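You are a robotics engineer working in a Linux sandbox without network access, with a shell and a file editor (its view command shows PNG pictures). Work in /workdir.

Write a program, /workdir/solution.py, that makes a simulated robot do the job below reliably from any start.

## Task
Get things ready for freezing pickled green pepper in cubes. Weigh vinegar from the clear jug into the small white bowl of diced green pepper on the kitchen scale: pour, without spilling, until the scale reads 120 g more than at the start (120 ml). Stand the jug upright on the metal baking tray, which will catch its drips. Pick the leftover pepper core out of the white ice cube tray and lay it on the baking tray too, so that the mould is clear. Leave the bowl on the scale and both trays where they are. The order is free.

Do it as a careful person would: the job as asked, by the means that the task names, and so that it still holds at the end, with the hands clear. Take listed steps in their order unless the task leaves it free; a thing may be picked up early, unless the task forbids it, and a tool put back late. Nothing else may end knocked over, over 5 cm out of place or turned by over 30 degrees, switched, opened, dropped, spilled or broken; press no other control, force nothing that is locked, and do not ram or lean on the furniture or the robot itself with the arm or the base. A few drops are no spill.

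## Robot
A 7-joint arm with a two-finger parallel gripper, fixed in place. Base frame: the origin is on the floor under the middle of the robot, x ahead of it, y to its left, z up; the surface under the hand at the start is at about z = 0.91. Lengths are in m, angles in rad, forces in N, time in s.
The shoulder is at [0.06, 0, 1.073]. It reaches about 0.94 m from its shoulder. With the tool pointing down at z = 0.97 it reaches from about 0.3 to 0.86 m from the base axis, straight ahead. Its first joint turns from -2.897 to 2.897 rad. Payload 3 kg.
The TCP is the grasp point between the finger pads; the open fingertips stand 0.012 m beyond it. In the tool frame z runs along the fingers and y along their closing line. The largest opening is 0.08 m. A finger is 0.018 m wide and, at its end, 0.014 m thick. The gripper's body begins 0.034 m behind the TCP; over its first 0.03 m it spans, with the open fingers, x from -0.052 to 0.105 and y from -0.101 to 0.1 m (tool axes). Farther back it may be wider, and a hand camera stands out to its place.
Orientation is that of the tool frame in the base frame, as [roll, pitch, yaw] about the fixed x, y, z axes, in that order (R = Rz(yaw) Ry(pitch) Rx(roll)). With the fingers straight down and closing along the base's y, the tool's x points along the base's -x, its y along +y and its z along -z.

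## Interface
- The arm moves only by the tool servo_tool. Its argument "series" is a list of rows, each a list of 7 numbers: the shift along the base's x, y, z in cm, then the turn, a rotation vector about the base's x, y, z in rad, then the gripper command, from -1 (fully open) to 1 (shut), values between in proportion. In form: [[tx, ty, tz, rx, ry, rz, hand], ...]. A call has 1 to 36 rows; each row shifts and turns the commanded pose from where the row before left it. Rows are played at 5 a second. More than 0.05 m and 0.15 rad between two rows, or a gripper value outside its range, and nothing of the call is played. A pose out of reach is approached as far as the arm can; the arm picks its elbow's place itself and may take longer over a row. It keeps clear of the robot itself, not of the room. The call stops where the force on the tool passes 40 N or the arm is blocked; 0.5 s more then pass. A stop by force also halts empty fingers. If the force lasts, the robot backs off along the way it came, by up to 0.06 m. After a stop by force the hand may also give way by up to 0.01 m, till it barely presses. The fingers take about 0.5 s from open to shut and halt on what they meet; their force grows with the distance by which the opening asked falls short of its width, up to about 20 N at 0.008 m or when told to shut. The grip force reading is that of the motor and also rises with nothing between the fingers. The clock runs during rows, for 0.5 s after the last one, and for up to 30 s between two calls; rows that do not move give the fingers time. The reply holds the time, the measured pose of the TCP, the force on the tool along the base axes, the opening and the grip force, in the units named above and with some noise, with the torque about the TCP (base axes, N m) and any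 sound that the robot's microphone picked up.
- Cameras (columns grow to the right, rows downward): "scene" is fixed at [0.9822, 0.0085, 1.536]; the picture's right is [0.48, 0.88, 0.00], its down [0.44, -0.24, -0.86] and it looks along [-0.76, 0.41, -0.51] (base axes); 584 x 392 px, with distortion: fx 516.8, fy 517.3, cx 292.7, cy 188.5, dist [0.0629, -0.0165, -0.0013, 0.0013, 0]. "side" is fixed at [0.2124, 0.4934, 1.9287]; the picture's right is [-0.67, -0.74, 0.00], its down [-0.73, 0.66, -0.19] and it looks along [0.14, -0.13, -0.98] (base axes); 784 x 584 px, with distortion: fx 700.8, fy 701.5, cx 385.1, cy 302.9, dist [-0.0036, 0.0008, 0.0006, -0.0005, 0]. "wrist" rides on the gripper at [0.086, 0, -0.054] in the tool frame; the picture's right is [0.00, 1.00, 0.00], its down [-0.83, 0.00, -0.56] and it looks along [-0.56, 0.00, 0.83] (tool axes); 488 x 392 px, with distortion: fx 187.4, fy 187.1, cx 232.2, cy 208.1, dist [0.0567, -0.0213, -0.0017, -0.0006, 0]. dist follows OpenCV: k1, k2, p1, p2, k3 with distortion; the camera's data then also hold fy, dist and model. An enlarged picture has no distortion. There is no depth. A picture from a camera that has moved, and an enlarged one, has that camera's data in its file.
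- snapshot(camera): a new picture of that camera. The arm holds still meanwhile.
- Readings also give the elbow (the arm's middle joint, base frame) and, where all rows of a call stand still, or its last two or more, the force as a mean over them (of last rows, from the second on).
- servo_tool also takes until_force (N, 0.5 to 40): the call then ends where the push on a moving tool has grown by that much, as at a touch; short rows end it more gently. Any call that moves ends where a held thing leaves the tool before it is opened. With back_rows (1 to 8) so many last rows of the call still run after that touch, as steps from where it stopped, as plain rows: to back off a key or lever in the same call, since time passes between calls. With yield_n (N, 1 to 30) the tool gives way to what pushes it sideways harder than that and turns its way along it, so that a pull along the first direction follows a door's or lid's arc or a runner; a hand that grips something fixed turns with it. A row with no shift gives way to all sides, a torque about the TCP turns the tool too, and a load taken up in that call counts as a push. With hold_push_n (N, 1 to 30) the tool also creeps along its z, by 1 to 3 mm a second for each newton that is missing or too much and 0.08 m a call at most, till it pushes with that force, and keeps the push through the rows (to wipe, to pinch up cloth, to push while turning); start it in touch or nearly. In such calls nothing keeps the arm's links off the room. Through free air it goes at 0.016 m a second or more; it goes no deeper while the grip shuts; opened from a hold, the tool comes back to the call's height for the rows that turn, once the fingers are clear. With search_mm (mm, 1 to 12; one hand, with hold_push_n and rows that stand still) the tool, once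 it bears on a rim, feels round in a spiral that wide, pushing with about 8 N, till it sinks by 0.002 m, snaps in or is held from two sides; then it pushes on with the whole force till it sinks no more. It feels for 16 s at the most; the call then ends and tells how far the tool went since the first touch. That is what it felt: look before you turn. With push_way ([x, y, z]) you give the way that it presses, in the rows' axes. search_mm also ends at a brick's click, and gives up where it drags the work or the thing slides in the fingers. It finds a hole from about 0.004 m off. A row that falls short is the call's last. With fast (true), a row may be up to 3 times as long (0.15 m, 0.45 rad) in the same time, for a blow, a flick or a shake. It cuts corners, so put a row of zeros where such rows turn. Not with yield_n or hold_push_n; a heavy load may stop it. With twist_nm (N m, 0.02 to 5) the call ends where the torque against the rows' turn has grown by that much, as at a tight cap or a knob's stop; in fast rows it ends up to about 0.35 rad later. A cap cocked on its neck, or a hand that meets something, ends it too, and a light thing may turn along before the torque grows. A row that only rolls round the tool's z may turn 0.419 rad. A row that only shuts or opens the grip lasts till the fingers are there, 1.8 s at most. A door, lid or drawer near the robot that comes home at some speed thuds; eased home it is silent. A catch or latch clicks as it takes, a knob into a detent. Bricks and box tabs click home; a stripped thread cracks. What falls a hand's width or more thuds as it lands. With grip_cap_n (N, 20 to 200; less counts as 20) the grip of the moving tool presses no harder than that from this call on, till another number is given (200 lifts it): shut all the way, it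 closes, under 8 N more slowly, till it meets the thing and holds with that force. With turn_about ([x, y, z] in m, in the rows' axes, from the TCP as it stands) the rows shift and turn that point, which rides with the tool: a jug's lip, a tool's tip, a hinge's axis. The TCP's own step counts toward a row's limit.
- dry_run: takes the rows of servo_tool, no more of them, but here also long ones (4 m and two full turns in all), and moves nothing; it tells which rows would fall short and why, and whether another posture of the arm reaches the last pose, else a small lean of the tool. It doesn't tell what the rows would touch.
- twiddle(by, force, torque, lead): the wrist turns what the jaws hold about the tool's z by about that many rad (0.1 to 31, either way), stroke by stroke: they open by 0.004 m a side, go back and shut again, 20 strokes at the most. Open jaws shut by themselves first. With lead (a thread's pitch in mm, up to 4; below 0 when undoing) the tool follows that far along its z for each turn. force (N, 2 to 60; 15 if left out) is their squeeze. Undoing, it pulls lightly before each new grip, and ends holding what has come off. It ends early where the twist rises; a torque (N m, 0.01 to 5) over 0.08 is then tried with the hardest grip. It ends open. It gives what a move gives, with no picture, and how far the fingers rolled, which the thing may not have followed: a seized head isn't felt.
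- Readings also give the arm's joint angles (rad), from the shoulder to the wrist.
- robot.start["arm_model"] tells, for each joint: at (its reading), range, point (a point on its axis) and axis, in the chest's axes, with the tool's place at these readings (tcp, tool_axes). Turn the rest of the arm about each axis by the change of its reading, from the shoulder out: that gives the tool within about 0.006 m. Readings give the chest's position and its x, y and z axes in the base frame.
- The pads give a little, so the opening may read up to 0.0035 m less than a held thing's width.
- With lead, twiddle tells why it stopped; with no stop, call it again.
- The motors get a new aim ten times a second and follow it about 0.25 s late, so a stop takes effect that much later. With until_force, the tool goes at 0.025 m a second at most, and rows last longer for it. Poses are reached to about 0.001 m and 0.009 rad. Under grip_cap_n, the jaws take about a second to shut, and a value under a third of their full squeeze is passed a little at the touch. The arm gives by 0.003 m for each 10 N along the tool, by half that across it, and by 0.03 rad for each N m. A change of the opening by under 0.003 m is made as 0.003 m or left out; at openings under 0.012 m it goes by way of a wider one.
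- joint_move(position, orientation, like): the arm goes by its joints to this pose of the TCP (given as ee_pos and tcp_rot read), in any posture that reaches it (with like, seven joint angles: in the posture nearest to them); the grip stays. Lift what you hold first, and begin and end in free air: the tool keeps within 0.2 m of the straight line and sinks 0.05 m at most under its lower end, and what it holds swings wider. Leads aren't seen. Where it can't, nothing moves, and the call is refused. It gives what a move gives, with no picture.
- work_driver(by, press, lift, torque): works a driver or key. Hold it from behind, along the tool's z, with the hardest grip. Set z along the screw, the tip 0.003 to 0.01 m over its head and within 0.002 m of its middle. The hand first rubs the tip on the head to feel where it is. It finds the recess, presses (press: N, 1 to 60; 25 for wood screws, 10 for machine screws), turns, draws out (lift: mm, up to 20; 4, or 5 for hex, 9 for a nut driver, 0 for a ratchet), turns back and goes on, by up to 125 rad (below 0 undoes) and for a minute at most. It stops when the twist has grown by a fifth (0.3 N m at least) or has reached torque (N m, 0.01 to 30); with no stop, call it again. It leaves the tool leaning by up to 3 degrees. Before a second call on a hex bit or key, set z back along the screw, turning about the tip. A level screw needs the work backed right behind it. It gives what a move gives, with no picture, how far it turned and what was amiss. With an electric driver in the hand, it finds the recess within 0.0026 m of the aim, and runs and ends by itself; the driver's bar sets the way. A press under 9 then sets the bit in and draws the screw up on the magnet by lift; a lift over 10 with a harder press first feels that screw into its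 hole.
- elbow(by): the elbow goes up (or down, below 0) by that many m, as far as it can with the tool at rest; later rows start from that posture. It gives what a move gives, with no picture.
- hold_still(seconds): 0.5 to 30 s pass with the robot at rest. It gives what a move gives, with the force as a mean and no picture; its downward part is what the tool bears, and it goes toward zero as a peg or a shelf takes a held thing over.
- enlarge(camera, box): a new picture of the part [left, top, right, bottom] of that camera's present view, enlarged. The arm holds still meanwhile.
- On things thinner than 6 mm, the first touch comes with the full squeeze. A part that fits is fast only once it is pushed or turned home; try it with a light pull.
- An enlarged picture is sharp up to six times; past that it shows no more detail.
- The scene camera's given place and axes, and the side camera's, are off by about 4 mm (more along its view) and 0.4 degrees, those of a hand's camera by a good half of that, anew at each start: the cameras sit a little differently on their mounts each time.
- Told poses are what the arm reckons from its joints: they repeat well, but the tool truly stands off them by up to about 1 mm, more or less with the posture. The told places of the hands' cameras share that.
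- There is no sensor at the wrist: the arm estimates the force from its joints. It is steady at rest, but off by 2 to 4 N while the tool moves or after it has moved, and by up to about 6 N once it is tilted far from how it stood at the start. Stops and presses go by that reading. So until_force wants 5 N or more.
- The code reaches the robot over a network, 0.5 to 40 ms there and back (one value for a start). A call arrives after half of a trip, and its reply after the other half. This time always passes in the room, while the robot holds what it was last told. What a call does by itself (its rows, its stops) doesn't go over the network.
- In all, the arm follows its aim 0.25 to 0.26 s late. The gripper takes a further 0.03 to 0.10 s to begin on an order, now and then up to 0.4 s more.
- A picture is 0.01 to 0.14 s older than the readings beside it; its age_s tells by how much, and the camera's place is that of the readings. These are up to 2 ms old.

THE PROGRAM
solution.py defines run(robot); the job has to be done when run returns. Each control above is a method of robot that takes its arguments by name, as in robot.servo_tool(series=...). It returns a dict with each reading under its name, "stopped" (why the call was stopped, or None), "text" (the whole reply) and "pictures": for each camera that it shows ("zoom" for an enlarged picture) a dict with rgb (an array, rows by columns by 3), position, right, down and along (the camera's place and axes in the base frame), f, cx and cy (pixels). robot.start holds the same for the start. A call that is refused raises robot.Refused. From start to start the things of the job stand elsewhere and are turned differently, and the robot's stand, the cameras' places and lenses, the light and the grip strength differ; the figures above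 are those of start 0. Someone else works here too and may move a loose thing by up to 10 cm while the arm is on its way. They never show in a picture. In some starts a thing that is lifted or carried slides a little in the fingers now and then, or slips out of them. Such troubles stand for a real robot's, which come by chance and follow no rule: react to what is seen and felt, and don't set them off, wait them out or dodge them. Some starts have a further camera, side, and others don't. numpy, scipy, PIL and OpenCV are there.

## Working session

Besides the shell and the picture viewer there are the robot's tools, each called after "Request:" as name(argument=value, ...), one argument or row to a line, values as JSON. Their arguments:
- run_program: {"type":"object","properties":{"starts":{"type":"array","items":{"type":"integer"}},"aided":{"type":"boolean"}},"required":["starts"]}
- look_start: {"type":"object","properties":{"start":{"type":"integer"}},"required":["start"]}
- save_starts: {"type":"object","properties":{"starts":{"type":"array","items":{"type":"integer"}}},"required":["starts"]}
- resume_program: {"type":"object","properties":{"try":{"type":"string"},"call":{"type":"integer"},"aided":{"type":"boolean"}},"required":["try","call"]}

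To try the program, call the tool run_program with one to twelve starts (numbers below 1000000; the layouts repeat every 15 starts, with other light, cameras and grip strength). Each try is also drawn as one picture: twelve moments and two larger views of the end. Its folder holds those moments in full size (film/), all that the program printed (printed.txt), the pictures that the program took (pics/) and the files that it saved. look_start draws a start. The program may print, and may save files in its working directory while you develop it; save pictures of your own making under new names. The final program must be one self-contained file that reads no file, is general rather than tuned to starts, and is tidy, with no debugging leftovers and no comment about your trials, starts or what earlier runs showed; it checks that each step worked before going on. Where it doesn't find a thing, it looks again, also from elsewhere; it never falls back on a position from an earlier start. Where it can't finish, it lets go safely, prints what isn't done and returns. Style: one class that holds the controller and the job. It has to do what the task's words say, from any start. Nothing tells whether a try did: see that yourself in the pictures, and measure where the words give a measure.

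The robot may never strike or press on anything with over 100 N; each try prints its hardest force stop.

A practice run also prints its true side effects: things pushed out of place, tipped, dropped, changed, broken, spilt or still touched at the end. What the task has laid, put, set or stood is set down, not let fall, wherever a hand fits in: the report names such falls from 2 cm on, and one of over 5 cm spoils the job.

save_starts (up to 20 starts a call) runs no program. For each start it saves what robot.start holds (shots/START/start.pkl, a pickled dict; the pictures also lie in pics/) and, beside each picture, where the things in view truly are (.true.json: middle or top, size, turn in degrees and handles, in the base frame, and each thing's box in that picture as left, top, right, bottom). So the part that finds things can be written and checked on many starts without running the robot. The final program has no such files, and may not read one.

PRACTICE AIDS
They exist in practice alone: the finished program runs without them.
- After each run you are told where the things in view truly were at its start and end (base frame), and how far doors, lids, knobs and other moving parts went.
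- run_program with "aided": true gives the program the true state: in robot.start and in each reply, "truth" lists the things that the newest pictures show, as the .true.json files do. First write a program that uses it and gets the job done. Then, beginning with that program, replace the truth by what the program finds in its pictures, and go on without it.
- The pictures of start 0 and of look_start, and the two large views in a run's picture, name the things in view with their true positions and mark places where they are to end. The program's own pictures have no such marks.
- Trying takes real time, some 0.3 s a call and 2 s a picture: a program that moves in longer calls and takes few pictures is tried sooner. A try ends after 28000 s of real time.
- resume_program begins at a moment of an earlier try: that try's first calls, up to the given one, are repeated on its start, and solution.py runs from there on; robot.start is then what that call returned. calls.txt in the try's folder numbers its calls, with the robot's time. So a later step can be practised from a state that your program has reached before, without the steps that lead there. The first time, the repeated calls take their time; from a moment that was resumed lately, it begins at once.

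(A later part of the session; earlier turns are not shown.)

View /workdir/runs/055_start31/film.png

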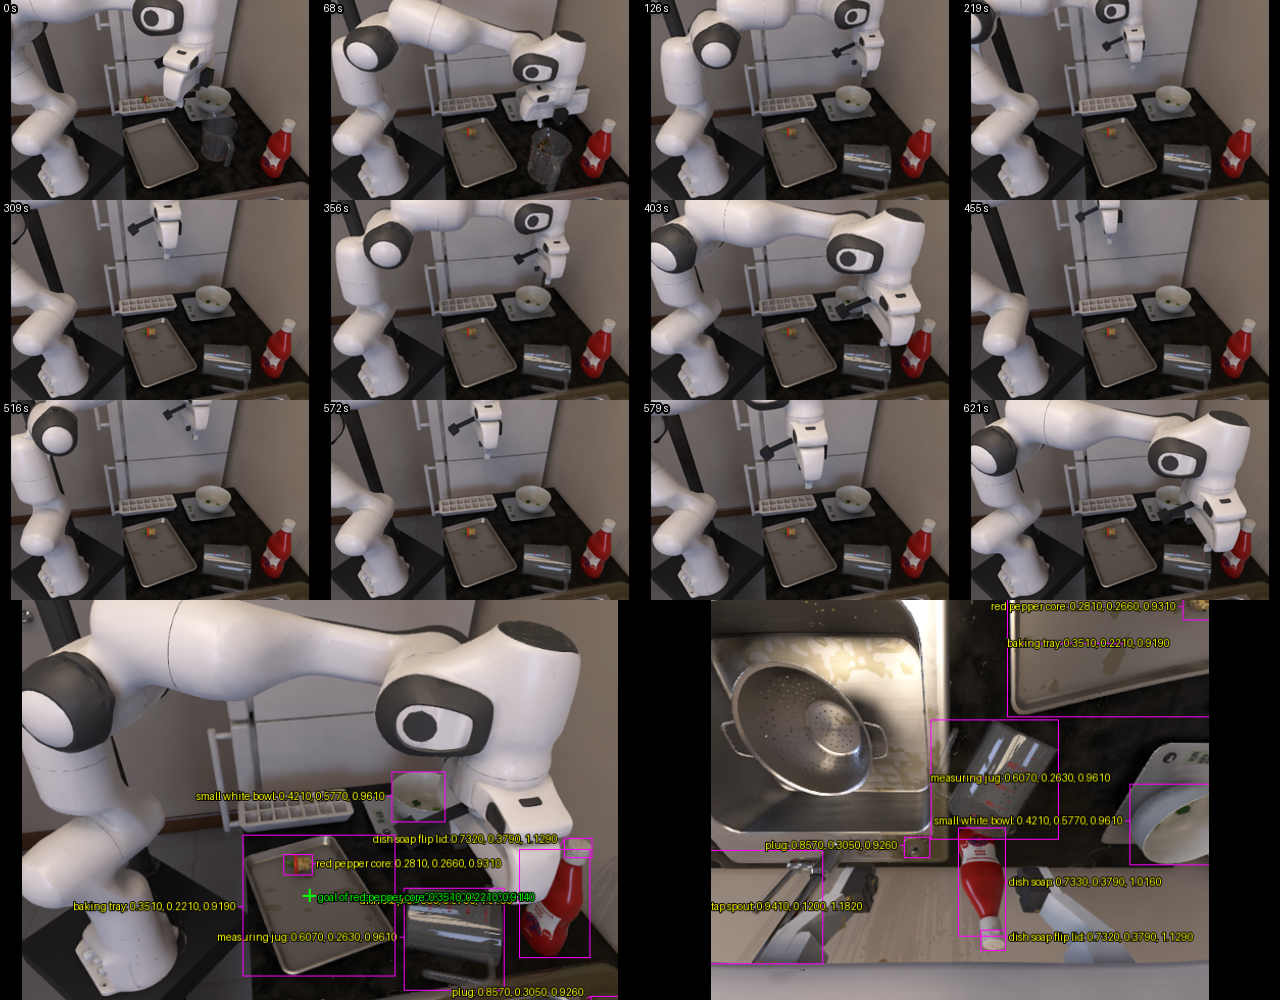

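```bash
cd /workdir
cat exp_drop.py; cat exp_slip.py; cat exp_lean.py; cat exp_lift.py; ls runs | sed -n '/^02[6-9]/,/^04[1]/p' | tr '\n' ' '; for d in runs/03[2-9]* runs/040*; do echo $d; head -c 600 $d/printed.txt; done 2>/dev/null | head -120
```

```text
def exp_run(s):
    r=s.robot; r.touched.add('measuring jug')
    s.opening=0; s.places['tray']=s.places['mould']=9+0j; s.headings['tray']=s.headings['mould']=1
    def look():
        r.enlarge(camera='wrist',box=[30,10,460,380]); return r.T['measuring jug']
    look(); home,spout=s.true('jug')
    for k,toe in enumerate(HEIGHTS):
        s.set_opening(0,grip_cap_n=CAP)
        p,G=s.pose()
        s.move(p+G@[0.01,0,0.035],speed=0.025); s.move(p+G@[0.01,0,0.066],speed=0.02)
        j=look(); t=np.radians(j['tilt']); h=j['centre'][2]-0.91-0.0725*np.cos(t)-0.0655*np.sin(t)
        c=s.true('jug')[0]
        s.move(s.pose()[0]+point(home-0.015*spout-c,toe-h-COUNTER),speed=0.03); j=look(); c=s.true('jug')[0]
        print('drop from toe',toe,'tilt',j['tilt'],'g',s.state['gripper_force'],end=' ')
        s.set_opening(0.03); s.state=r.hold_still(seconds=1.5); s.opening=0.064
        s.move(point(plan(s.pose()[0]),0.25)); j=look(); c2,h2=s.true('jug')
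        print('-> tilt',j['tilt'],'moved',np.round(1000*(c2-c)/spout),'turned',round(np.angle(h2/spout,deg=True)))
        if j['tilt']>3: break
        s.move(point(c2+h2*HANDLE[0],0.2),frame(h2)); s.move(point(c2+h2*HANDLE[0],HANDLE[2]),speed=0.08); spout=h2
Watched.run=exp_run

WATCH=False
def exp_run(s):
    r=s.robot; r.touched.add('measuring jug')
    s.survey(); s.locate('jug'); s.find_bottle()
    def look():
        r.enlarge(camera='wrist',box=[60,20,430,370]); return r.T['measuring jug']
    def rel():
        j=look(); p,G=s.pose(); return f"c {np.round(1000*(G.T@(j['centre']-p)),1).tolist()} tilt {j['tilt']} cz {j['centre'][2]} w {s.state['width']} g {s.state['gripper_force']} t {s.state['clock']}"
    for trial in range(8):
        look(); s.places['jug'],s.headings['jug']=s.true('jug')
        if r.T['measuring jug']['tilt']>3: print('tilted'); break
        best=min((abs(s.rim_pose(b,1j*sd)[0]-s.shoulder),b,sd) for b in np.r_[-130:-49:20,50:131:20] for sd in (-1,1) if s.has_room(*s.rim_pose(b,1j*sd)))
        place,heading=s.rim_pose(best[1],1j*best[2]); s.opening=0.036
        if trial==0: s.travel(place,heading,OVER_JUG)
        s.move(point(place,0.17),frame(heading)); s.move(point(place,0.119),speed=0.05)
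        s.set_opening(0,grip_cap_n=200 if trial%2 else 20)
        print('trial',trial,rel())
        try:
            for z in (0.02,0.04,0.06,0.08,0.1):
                s.move(point(place,0.119+z),speed=0.03); print('  ',z,rel())
            s.move(point(place,0.119),speed=0.03,until_force=8); print('   down',rel())
        except RuntimeError as e: print('  LOST',e,rel())
        s.set_opening(0.036); s.move(point(place,0.17))
Watched.run=exp_run

def exp_run(s):
    s.robot.touched.add('measuring jug')
    s.opening=0.05; s.let_go(); s.cameras={c:s.snapshot(c) for c in s.cameras}
    s.survey(); s.find_bottle(); s.good_place=0.584+0.430j; s.places['jug']=0.47+0.44j
    print(s.attempt(s.weigh_vinegar,4),s.grams)
Watched.run=exp_run

def exp_run(s):
    r=s.robot; r.touched.add('measuring jug')
    s.opening=0
    last=[None]
    def show(tag):
        r.enlarge(camera='wrist',box=[100,50,400,350]); t=s.true_hold(); j=r.T['measuring jug']
        if last[0] is None or np.abs((t-last[0])*[1,1e3,1e3,1e3]).max()>1.6 or tag=='x':
            print(tag,'t',s.state['clock'],'z',round(s.pose()[0][2],4),'hold',np.round(t*[1,1e3,1e3,1e3],1),'tilt',j['tilt'],'cz',j['centre'][2],'w',s.state['width'],'g',s.state['gripper_force'],'F',s.state['force'])
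        last[0]=t
    show('start')
    position,axes=s.pose()
    try:
        for k in range(40):
            s.move(position+axes@[-0.06*((k+1)%2),0,0.03*(k//2%2)], speed=0.06); show('c')
        show('x')
    except RuntimeError as e: print(e); show('x')
Watched.run=exp_run
026_start10 026_start12 026_start14 026_start18 026_start19 026_start39 026_start54 026_start59 027_start18 028_start18 029_start18 030_start18 031_start10 031_start12 031_start18 031_start20 032_start18 033_start18 034_start21 034_start22 034_start23 034_start24 034_start25 034_start26 034_start27 034_start28 035_start27 036_start27 037_start27 038_start18 039_start18 040_start18 041_start29 runs/032_start18
TypeError: '<' not supported between instances of 'complex' and 'complex'
runs/033_start18
  MOVED tray 167 [0.315, 0.318, 0.914] [0.308, 0.322, 0.914]
  MOVED baking tray 167 [0.315, 0.318, 0.919] [0.308, 0.322, 0.919]
runs/034_start21
  ELBOW servo_tool 13 [0.574, -0.534, 0.723, 2.143, 0.342, 1.428, 0.571] [0.1015, 0.4382, 1.1898]
  ELBOW elbow 14 [0.934, -0.424, 0.452, 2.154, 0.182, 1.382, 0.71] [0.1018, 0.4386, 1.1901]
The scale reads 119 g more than at the start.
runs/034_start22
The scale reads 120 g more than at the start.
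runs/034_start23
The scale reads 119 g more than at the start.
runs/034_start24
  ELBOW servo_tool 12 [-1.131, -0.668, 0.607, 2.265, 0.363, 1.457, 0.302] [0.4341, -0.1269, 1.1901]
  ELBOW elbow 13 [-0.826, -0.571, 0.389, 2.274, 0.209, 1.407, 0.447] [0.4342, -0.1273, 1.1901]
The scale reads 120 g more than at the start.
runs/034_start25
The scale reads 120 g more than at the start.
runs/034_start26
The scale reads 120 g more than at the start.
runs/034_start27
[52 66s] TROUBLE RuntimeError('stopped in row 7: the held thing left the tool; the commanded pose is now the measured one') play ['weigh_vinegar', 'f', 'lift_jug', 'move', 'play', 'play']
The scale reads 121 g more than at the start.
runs/034_start28
The scale reads 120 g more than at the start.
runs/035_start27
  ELBOW servo_tool 6 [-0.014, 0.52, 0.721, 1.332, -0.339, 1.41, -2.772] [0.6583, 0.3371, 1.1256]
  ELBOW elbow 7 [0.103, 0.476, 0.548, 1.335, -0.246, 1.395, -2.82] [0.6582, 0.337, 1.1263]
runs/036_start27

runs/037_start27
  ELBOW servo_tool 12 [-0.403, 1.386, 1.974, 1.363, -1.459, 1.997, -3.643] [0.6663, 0.2775, 1.124]
  ALARM 12 ['out of reach, approached as far as the arm can: row 11 (row 11: joint 7 at its end (1 is at the shoulder); short by 0.006 m and 0.087 rad)']
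    raise RuntimeError("the arm fell short")
RuntimeError: the arm fell short
runs/038_start18
[27 141s] TROUBLE RuntimeError('the jug has moved') come_to_jug ['weigh_vinegar', 'f', 'straighten_jug', 'f', 'turn_jug', 'come_to_jug']
[40 153s] TROUBLE RuntimeError('the jug has moved') come_to_jug ['weigh_vinegar', 'f', 'straighten_jug', 'f', 'turn_jug', 'come_to_jug']
[52 165s] TROUBLE RuntimeError('the jug has moved') come_to_jug ['weigh_vinegar', 'f', 'straighten_jug', 'f', 'turn_jug', 'come_to_jug']
[65 177s] TROUBLE RuntimeError('the jug has moved') come_to_jug ['weigh_vinegar', 'f', 'straighten_jug', 'f', 'turn_jug', 'come_to_jug']
runs/039_start18
[32 145s] TROUBLE RuntimeError('the jug has moved') come_to_jug ['weigh_vinegar', 'f', 'straighten_jug', 'f', 'turn_jug', 'come_to_jug']
[49 160s] TROUBLE RuntimeError('the jug has moved') come_to_jug ['weigh_vinegar', 'f', 'straighten_jug', 'f', 'turn_jug', 'come_to_jug']
[65 173s] TROUBLE RuntimeError('the jug has moved') come_to_jug ['weigh_vinegar', 'f', 'straighten_jug', 'f', 'turn_jug', 'come_to_jug']
[83 189s] TROUBLE RuntimeError('the jug has moved') come_to_jug ['weigh_vinegar', 'f', 'straighten_jug', 'f', 'turn_jug', 'come_to_jug']
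runs/040_start18
  ELBOW servo_tool 157 [0.073, -0.805, 0.506, 2.519, 0.869, 1.593, 1.147] [0.2412, 0.3054, 1.1487]
  ELBOW elbow 158 [0.607, -0.691, 0.122, 2.557, 0.642, 1.356, 1.36] [0.2415, 0.3053, 1.1484]
```

```bash
cd /workdir; ls; wc -l sol.py aid.py
```

```text
aid.py
aid_v1.py
base.py
dev.py
exp.py
exp_core.py
exp_drop.py
exp_full.py
exp_grip.py
exp_inject.py
exp_jam.py
exp_lean.py
exp_lift.py
exp_noside.py
exp_peek.py
exp_probe.py
exp_slip.py
glyphs.py
glyphs2.py
ik.py
logs.py
mont.py
old
ov.py
ov2.py
per.py
per2.py
pics
runs
shots
show.sh
simpour.py
sol.py
sol_v1.py
solution.py
start0
t_bot.py
t_brown.py
t_cal.py
t_cal2.py
t_cal3.py
t_cal4.py
t_cal5.py
t_cal6.py
t_coarse.py
t_fine.py
t_fing.py
t_fing2.py
t_hand.py
t_hold.py
t_hold2.py
t_jam.py
t_jug.py
t_jugfit.py
t_last.py
t_noside.py
t_ocr.py
t_off.py
t_rep.py
t_tune.py
t_upd.py
t_view.py
t_wide.py
t_yaw.py
v
 1057 sol.py
  122 aid.py
 1179 total
```

```bash
cd /workdir; sed -n 1,420p sol.py
```

```text
"""Moves the pepper core to the baking tray, weighs vinegar into the bowl and stands the jug on the tray.

Places on the counter are complex numbers x + iy, headings are complex numbers of length 1, and heights
count from the counter. The hand's axes are the tool's turned over: z is up when the fingers point down.
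"""
import cv2
import numpy as np
from scipy import fft, ndimage
from scipy.spatial.transform import Rotation

AMOUNT = 120
COUNTER = 0.91
UP = np.array([0.0, 0.0, 1.0])

# Heights of the things, and of the hand on its ways.
TRAY_FLOOR, SCALE_TOP, MOULD_TOP, BOWL_RIM = 0.004, 0.018, 0.032, 0.084
CARRY_CORE, OVER_MOULD, OVER_JUG, CARRY_JUG, TRAVEL, OVERVIEW = 0.06, 0.084, 0.2, 0.232, 0.28, 0.39
# The corners of the hand's body, from the TCP.
HAND = np.array([-0.052 - 0.1j, -0.052 + 0.1j, 0.11 - 0.1j, 0.11 + 0.1j])
# The display's place on the scale, whose heading points away from the reader.
DISPLAY = -0.085
# Points of the jug, from the middle of its base, with x toward the spout.
HANDLE = np.array([-0.077, 0.0, 0.127])
LIP = np.array([0.073, 0.0, 0.143])
TOE = np.array([0.051, 0.0, 0.0])
# The height at which its wall is pinched, and the part of the tray in which it stands flat.
PINCH, JUG_ROOM = 0.133, (0.175, 0.085)

# The display's characters, 0 to 9 and g.
FONT = """
...--... ...--... ...--... ...--... ....---. .------. ...--... .------. ...--... ...--... ..---.--
.-###+-. ..+##-.. .-####-. .+####-. ...-##+. .######. .-+###-. +######- .+####-. .-###+-. .+###+#+
.##-+#+. .+###-.. -##++##. -##++##. ...+##+. -##----. .+#++##. -++++##- -##--##- -##-+#+. -#+..##+
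-#+..+#- -+-+#-.. -+-..##- -+-..##- ..-#+#+. -#+..... -#+..--. ....-#+. -#+..+#- +#+..##- +#-..-#+
-#+..+#- ...+#-.. ....-##. ....-##. .-#+-#+. -#++++-. -#+-+-.. ....+#-. -##--##. +#-..+#- +#-..-#+
+#-..+#- ...+#-.. ...-+#+. ..-##+-. .+#.-#+. -######. +#####+. ...-#+.. .-####-. -#+.-##- +#-..+#+
+#-..+#- ...+#-.. ..-##+.. ..-++#+. -#-.-#+. ---..+#- +#+..##- ...##... -##--#+. .+#####- -#+..##+
-#+..+#- ...+#-.. .-##-... .....+#- ##+++#++ .....+#+ -#+..+#- ..-#+... +#-..+#- ..---+#- .+###+#-
-#+..##. ...+#-.. .##-.... +#-..+#- ++++###+ -+-..+#- -#+..+#- ..+#-... +#-..+#- ---..##. ..--.-#-
.+#++#+. .++##++- +##++++- -##++##. ....-#-. -##++##. .+#++##. ..##.... -##--##. -##++#+. -++..+#-
..+##+.. -+++###- ++#####- .-+##+-. ....-#-. .-+##+-. ..+##+-. ..++.... .-###+-. .-###+.. .+####+.
........ ........ ........ ........ ........ ........ ........ ........ ........ ........ ...--...
"""
GLYPHS = [
    cv2.resize(np.float32([[".-+#".index(mark) for mark in row] for row in FONT.split()[k::11]]),
               (24, 36), interpolation=cv2.INTER_CUBIC)
    for k in range(11)
]


def point(place, height):
    """The point that stands so high over a place."""
    return np.stack(np.broadcast_arrays(np.real(place), np.imag(place), COUNTER + height), -1)


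def plan(vector):
    """A point or direction as seen from above."""
    return vector[..., 0] + 1j * vector[..., 1]


def unit(direction):
    return direction / np.abs(direction)


def spin(degrees):
    return np.exp(1j * np.radians(degrees))


def frame(heading=1, pitch=0.0, roll=0.0):
    """Axes whose x points along the heading and dips by the pitch (degrees)."""
    return Rotation.from_euler("ZXY", [np.angle(heading, deg=True), roll, pitch], degrees=True).as_matrix()


def square(centre, half, step, heading=1):
    """The places of a square grid, by rows and columns."""
    ticks = np.arange(-round(half / step), round(half / step) + 1) * step
    return centre + heading * (ticks[None] + 1j * ticks[:, None])


def combinations(*choices):
    return np.stack(np.meshgrid(*choices, indexing="ij"), -1).reshape(-1, len(choices))


def circle(radius, centre=0):
    return centre + radius * spin(np.linspace(-180, 180, 121))


def rounded(length, width, radius, centre=0):
    arc = radius * spin(np.linspace(0, 90, 16))
    corner = complex(length / 2 - radius, width / 2 - radius)
    line = np.r_[corner + arc, -corner.conjugate() + 1j * arc, -corner - arc, corner.conjugate() - 1j * arc]
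    return centre + np.r_[line, line[0]]


def trace(lines, height, gap=0.003):
    """Level lines cut into short segments: an array of (start or end, segment, xyz)."""
    segments = []
    for line in lines:
        run = np.r_[0, np.cumsum(np.abs(np.diff(line)))]
        even = np.interp(np.linspace(0, run[-1], int(run[-1] / gap) + 2), run, line)
        segments.append([even[:-1], even[1:]])
    return point(np.hstack(segments), height - COUNTER)


# Each thing's edges, level by level; the turn (degrees) after which it looks the same; the least fit that counts.
JUG_RIM = trace([circle(0.0586 + 0.0125 * np.exp(-(np.linspace(-180, 180, 121) / 19) ** 2))], 0.144)
JUG_HANDLE = trace([np.array([-0.062, -0.096, -0.096, -0.062]) + 0.0112j * np.array([1, 1, -1, -1])], 0.127, 0.0015)
CELLS = [rounded(0.0285, 0.038, 0.002, complex(0.0352 * k, y)) for k in range(-3, 4) for y in (-0.022, 0.022)]
SHAPES = {
    "jug": ([JUG_RIM, JUG_HANDLE], 360, 0.33),
    "bowl": ([trace([circle(0.079)], BOWL_RIM)], 1, 0.4),
    "scale": ([trace([rounded(0.22, 0.17, 0.02)], SCALE_TOP, 0.005),
               trace([rounded(0.024, 0.06, 0, DISPLAY), circle(0.009, DISPLAY - 0.055j)], SCALE_TOP),
               trace([circle(0.079, 0.02)], BOWL_RIM)], 360, 0.45),
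    "mould": ([trace([rounded(0.27, 0.105, 0.013)], MOULD_TOP, 0.002), trace(CELLS, MOULD_TOP, 0.005)], 180, 0.4),
    "tray": ([trace([rounded(0.298, 0.208, 0.022)], 0.018),
              trace([rounded(0.265, 0.175, 0.012)], TRAY_FLOOR, 0.006)], 180, 0.5),
}
# The edges of an open finger as the hand camera sees them (y + iz in mm), and of both fingers in the hand's axes.
FINGER = [np.array(line) for line in ([41 - 11.2j, 55 - 11.2j, 55 + 3.2j], [56.8 + 4.2j, 67 + 20.2j, 67 + 28.2j],
                                      [49.7 - 10.8j, 49.7 + 3.2j], [40 + 12.7j, 48.8 + 4.2j, 58 + 19.2j])]
FINGERS = np.roll(trace([side / 1000 for line in FINGER for side in (line, -line.conj())], 0.0082, 0.001), 1, -1)


def project(picture, points):
    offset = points - picture["position"]
    depth = np.maximum(offset @ picture["along"], 1e-3)
    x, y = offset @ picture["right"] / depth, offset @ picture["down"] / depth
    k1, k2, p1, p2, _ = picture.get("dist", np.zeros(5))
    r = np.minimum(x * x + y * y, 2.8)
    gain = 1 + k1 * r + k2 * r * r
    x, y = x * gain + 2 * p1 * x * y + p2 * (r + 2 * x * x), y * gain + p1 * (r + 2 * y * y) + 2 * p2 * x * y
    return np.stack([picture["cx"] + picture["f"] * x, picture["cy"] + picture.get("fy", picture["f"]) * y], -1)


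def pixels_per_metre(picture, target):
    return picture["f"] / np.linalg.norm(target - picture["position"])


def top_view(picture, places, height):
    """The picture laid on a level grid of places, and which of them it shows."""
    points = point(places, height)
    pixels = project(picture, points).astype(np.float32)
    seen = (pixels > 1).all(-1) & (pixels < np.subtract(picture["rgb"].shape[1::-1], 2)).all(-1)
    cell = abs(places[0, 1] - places[0, 0]) * pixels_per_metre(picture, points.mean((0, 1)))
    smooth = cv2.GaussianBlur(picture["rgb"].astype(np.float32), (0, 0), max(0.3, 0.4 * cell))
    return cv2.remap(smooth, pixels, None, cv2.INTER_LINEAR, borderMode=cv2.BORDER_REPLICATE), seen


def is_red(rgb):
    return rgb[..., 0] > 2 * rgb[..., 1:].max(-1) + 8


def is_green(rgb):
    return (rgb[..., 1] > 1.1 * rgb[..., 0] + 3) & (rgb[..., 1] > 1.4 * rgb[..., 2] + 3)


def vinegar_share(picture, place):
    """How much of a ring at the bottom of a jug that stands there looks brown."""
    places = square(place, 0.042, 0.002)
    view, seen = top_view(picture, places, 0.025)
    tint = np.median((picture["rgb"][..., 0] + 1.0) / (picture["rgb"][..., 2] + 1.0))
    return np.mean((seen & (view[..., 0] > 1.35 * tint * view[..., 2]))[abs(abs(places - place) - 0.036) < 0.003])


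def edge_field(rgb, blur, spread, faint=None):
    """The direction of the edge at each pixel as a doubled angle, fading out below a faint contrast."""
    down, right = np.gradient(cv2.GaussianBlur(np.log(rgb.mean(-1, dtype=np.float32) + 20), (0, 0), blur))
    along = 1j * right - down
    faint = faint or 0.7 * np.median(np.abs(along)) + 1e-5
    return ndimage.gaussian_filter(along ** 2 / (np.abs(along) ** 2 + faint ** 2), spread)


def edge_gauge(picture, target, tolerance):
    """A function that rates segments near a target: 1 on an edge of the picture, 0 where they are out of view."""
    scale = pixels_per_metre(picture, target)
    field = edge_field(picture["rgb"], max(0.8, 0.0004 * scale), max(0.8, tolerance * scale))

    def rate(segments):
        start, end = np.moveaxis(plan(project(picture, segments)), -2, 0)
        middle = (start + end) / 2
        edges = ndimage.map_coordinates(field, [middle.imag, middle.real], order=1)
        return (edges * unit(end - start + 1e-9).conj() ** 2).real

    return rate


def overall_fit(ratings):
    """One figure for a whole outline, in which its weaker half counts most."""
    seen = ratings[ratings != 0]
    if len(seen) < 0.55 * len(ratings):
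        return 0.0
    weaker = np.sort(ndimage.uniform_filter1d(seen, 9))[:len(seen) // 2]
    return (seen.mean() + weaker.mean()) / 2 * np.sqrt(len(seen) / len(ratings))


def climb(rate, outline_at, start, steps):
    """Improves the figures that place an outline, in ever finer steps."""
    best, moves = np.array(start, float), combinations(*[(0, -step, step) for step in steps])
    for fraction in (1, 0.5, 0.25):
        for _ in range(8):
            choice = rate(outline_at(best + fraction * moves)).mean(-1).argmax()
            best = best + fraction * moves[choice]
            if choice == 0:
                break
    return best


def scan(pictures, parts, near, reach, headings):
    """Rough (x, y, yaw) of the best matches of an outline around a place, by correlating top views."""
    step = 0.003 if reach < 0.2 else 0.005
    margin = int(max(np.abs(plan(part)).max() for part in parts) / step) + 2
    places = square(near, reach + margin * step, step)
    size, inner = (fft.next_fast_len(len(places)),) * 2, (slice(margin, len(places) - margin),) * 2
    spectra = []
    for part in parts:
        views = [top_view(picture, places, part[0, 0, 2]) for picture in pictures]
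        spectra.append(fft.fft2(sum(edge_field(view, 0.7, 0.6, 0.025) * seen for view, seen in views), size))
    maps = []
    for heading in headings:
        total = 0
        for part, spectrum in zip(parts, spectra):
            start, end = plan(part) * heading / step
            pattern = np.zeros(size, np.complex64)
            cells = np.round([start.imag, start.real]).astype(int)
            np.add.at(pattern, tuple(cells), unit(end - start) ** 2)
            total = total + spectrum * fft.fft2(pattern).conj()
        maps.append(fft.ifft2(total).real[inner])
    maps, found = np.array(maps), []
    best = maps.max(0)
    peaks = np.argwhere(best == ndimage.maximum_filter(best, 7))
    for row, column in peaks[np.argsort(-best[tuple(peaks.T)])[:8]]:
        place = places[inner][row, column]
        by_heading = maps[:, max(row - 1, 0):row + 2, max(column - 1, 0):column + 2].max((1, 2))
        tops = np.flatnonzero(by_heading == ndimage.maximum_filter1d(by_heading, 5, mode="wrap"))
        found += [(place.real, place.imag, np.angle(headings[k])) for k in tops[np.argsort(-by_heading[tops])[:2]]]
    return found


class Job:
    """The arm's controller and the steps of the job. A step that fails raises RuntimeError."""

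    def __init__(self, robot):
        self.robot = robot
        self.state = robot.start
        self.cameras = dict(robot.start["pictures"])
        self.shoulder = plan(np.array(robot.start["chest position"])) + 0.06
        self.wrist_range = robot.start["arm_model"]["range"][6]
        position, axes = self.pose()
        wrist = self.cameras["wrist"]
        self.mount = {key: wrist[key] @ axes for key in ("right", "down", "along")}
        self.mount["position"] = (wrist["position"] - position) @ axes
        self.mount_fit = 0.35
        self.opening = 0.08
        self.places, self.headings = {}, {}
        self.held = self.good_place = None
        # The grips tried on the core, and how far behind the middle of the jug its handle is taken.
        self.core_grips, self.handle_reach = [], 0.078
        # How the jug hangs in the hand: its pitch (degrees), and how far its handle is ahead, above and beside.
        self.hold = np.zeros(4)
        # The hand's pitch and pose as last aimed at while pouring, and the jug's tilt at which vinegar ran.
        self.pitch, self.aim, self.brink = 0.0, None, 55.0
        self.goal = self.grams = None

    # Moving the arm

    def pose(self):
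        axes = Rotation.from_euler("xyz", self.state["tcp_rot"]).as_matrix() * [1, -1, -1]
        return np.array(self.state["ee_pos"]), axes

    def row(self, shift=(0, 0, 0), turn=(0, 0, 0)):
        return [*(100 * float(x) for x in shift), *(float(x) for x in turn), float(1 - self.opening / 0.04)]

    def steps(self, shift, turn, speed, turn_speed):
        count = int(5 * max(np.linalg.norm(shift) / speed, np.linalg.norm(turn) / turn_speed)) + 1
        return [self.row(shift / count, turn / count)] * count

    def play(self, rows, **options):
        """Plays rows of any number. Only a touch that was asked for may end them early."""
        target = self.pose()[0] + np.sum(rows, 0)[:3] / 100
        for first in range(0, len(rows), 36):
            self.state = self.robot.servo_tool(series=rows[first:first + 36], **options)
            if self.state["stopped"] and "until_force" in options:
                return
            if self.state["stopped"]:
                raise RuntimeError(self.state["stopped"])
        if not options and np.linalg.norm(self.pose()[0] - target) > 0.01:
            raise RuntimeError("the arm fell short")

    def move(self, position=None, axes=None, speed=0.2, turn_speed=0.6, **options):
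        """Goes straight to a pose, at no more than so many m and rad a second, and keeps the elbow up."""
        start, start_axes = self.pose()
        shift = np.zeros(3) if position is None else position - start
        turn = np.zeros(3) if axes is None else Rotation.from_matrix(axes @ start_axes.T).as_rotvec()
        if np.linalg.norm(shift) > 0.001 or np.linalg.norm(turn) > 0.01:
            self.play(self.steps(shift, turn, speed, turn_speed), **options)
        if not options and abs(np.sin(self.state["joint angles"][1:3]).prod()) > 0.3:
            self.state = self.robot.elbow(by=0.2)

    def descend(self, place, height):
        """Feels its way down around a thing, and must get all the way."""
        self.move(point(place, height), until_force=10)
        if np.linalg.norm(self.pose()[0] - point(place, height)) > 0.004:
            raise RuntimeError("something is in the fingers' way")

    def set_opening(self, opening, **options):
        self.opening = opening
        self.state = self.robot.servo_tool(series=[self.row()] * 2, **options)

    def wrist_angle(self, place, heading):
        """About where the last joint stands when the upright hand has this place and heading."""
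        middle = np.mean(self.wrist_range)
        return middle + np.angle((self.shoulder - place) / heading * np.exp(-1j * middle))

    def swing_angle(self, place, heading):
        """The turn about the vertical that leads to a heading without running the last joint into its stop."""
        start, axes = self.pose()
        bearing = np.angle((place - self.shoulder) / (plan(start) - self.shoulder))
        rough = self.state["joint angles"][6] - self.wrist_angle(place, heading) + bearing
        return rough + np.angle(heading / plan(axes[:, 0]) * np.exp(-1j * rough))

    def swing(self, position, heading, speed=0.2):
        self.play(self.steps(position - self.pose()[0], UP * self.swing_angle(plan(position), heading), speed, 0.7))

    def drawn_in(self, place):
        """The nearest place that the upright hand reaches with ease."""
        return self.shoulder + unit(place - self.shoulder) * np.clip(abs(place - self.shoulder), 0.3, 0.68)

    def sheltered(self, place):
        """A place nearby where the hand can turn: clear of the robot, and not past the scale, where walls may be."""
        origin, facing = self.places["scale"], self.headings["scale"]
        local, shoulder = (self.drawn_in(place) - origin) / facing, (self.shoulder - origin) / facing
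        side = min(local.imag, 0)
        nearest = shoulder.real + np.sqrt(max(0.4 ** 2 - (side - shoulder.imag) ** 2, 0))
        return origin + facing * complex(np.clip(local.real, nearest, -0.02), side)

    def rise(self):
        """Brings the empty hand up to travelling height, fingers down."""
        position, axes = self.pose()
        if position[2] < COUNTER + OVER_JUG - 0.02:
            self.move(point(plan(position), OVER_JUG - 0.01))
        if position[2] < COUNTER + TRAVEL - 0.005 or axes[2, 2] < 0.999:
            self.move(point(self.drawn_in(plan(position)), TRAVEL), frame(plan(axes[:, 0])))

    def travel(self, place, heading, height):
        """Takes the empty hand over the top of everything to above a place."""
        self.rise()
        level = max(height, TRAVEL)
        if abs(self.swing_angle(place, heading)) > 0.2:
            self.move(point(self.sheltered(plan(self.pose()[0])), TRAVEL))
            self.swing(point(self.sheltered(place), level), heading)
        self.move(point(self.drawn_in(place), level), frame(heading))
        self.move(point(place, height), frame(heading))

    def gap_to(self, name, place, heading):
        """How far the body of the upright hand stays from the middle of a thing."""
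        local = (self.places.get(name, self.shoulder + 9) - place) / heading
        return np.hypot(np.maximum(abs(local.real - 0.034) - 0.086, 0), np.maximum(abs(local.imag) - 0.1, 0))

    def has_room(self, place, heading):
        """Whether the upright hand, working low at this place, stays off its joint stops, the wall and the bottle."""
        low, high = self.wrist_range
        return (low + 0.25 < self.wrist_angle(place, heading) < high - 0.25
                and ((place + heading * HAND - self.places["scale"]) / self.headings["scale"]).real.max() < 0.135
                and self.gap_to("bottle", place, heading) > 0.042)

    def reaches(self, place, heading, *heights):
        """Whether the upright hand gets to each of these heights over a place."""
        shifts = np.diff([self.pose()[0], *(point(place, height) for height in heights)], axis=0)
        rows = [self.row(shifts[0], UP * self.swing_angle(place, heading)), *map(self.row, shifts[1:])]
        return self.robot.dry_run(series=rows)["text"].startswith("every row is in reach")

    # Looking

    def placed(self, camera, picture):
        """A picture as taken now: the hand camera's place follows from the hand's pose and the camera's mount."""
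        if camera != "wrist":
            return picture
        position, axes = self.pose()
        view = {key: axes @ vector for key, vector in self.mount.items()}
        return {**picture, **view, "position": position + view["position"]}

    def snapshot(self, camera):
        return self.placed(camera, self.robot.snapshot(camera=camera)["pictures"][camera])

    def enlarge(self, camera, points):
        """An enlarged picture that spans the points, or the whole view if they lie outside it."""
        view = self.placed(camera, self.cameras[camera])
        pixels = np.clip(project(view, points).reshape(-1, 2), 0, view["rgb"].shape[1::-1])
        low, high = pixels.min(0), pixels.max(0)
        if (high - low).min() < 12:
            return self.snapshot(camera)
        reply = self.robot.enlarge(camera=camera, box=[int(x) for x in (*low, *high)])
        return self.placed(camera, reply["pictures"]["zoom"])

    def calibrate(self):
        """Corrects the hand camera's mount by how it shows the wide open fingers. The best fit so far counts."""
        position, axes = self.pose()

        def fingers_at(shifts):
            return position + (FINGERS - shifts[:, None, None]) @ axes.T

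        picture, shifts = self.snapshot("wrist"), combinations(*[np.linspace(-0.0105, 0.0105, 15)] * 3)
        rough, fine = (edge_gauge(picture, position, tolerance) for tolerance in (0.001, 0.0003))
        shift = climb(rough, fingers_at, shifts[rough(fingers_at(shifts)).mean(-1).argmax()], [0.001] * 3)
        shift = climb(fine, fingers_at, shift, [0.0005] * 3)
        fit = overall_fit(fine(fingers_at(shift[None]))[0])
        if fit > self.mount_fit:
            self.mount["position"], self.mount_fit = self.mount["position"] + shift, fit

    def close_up(self, camera, place, height, radius):
        return self.enlarge(camera, point(circle(radius, place), height))

    def lies_on(self, name, place, length, width):
        local = (place - self.places[name]) / self.headings[name]
        return (abs(local.real) < length / 2) & (abs(local.imag) < width / 2)

    def floor_at(self, place):
        if self.lies_on("mould", place, 0.27, 0.105):
            return MOULD_TOP
```

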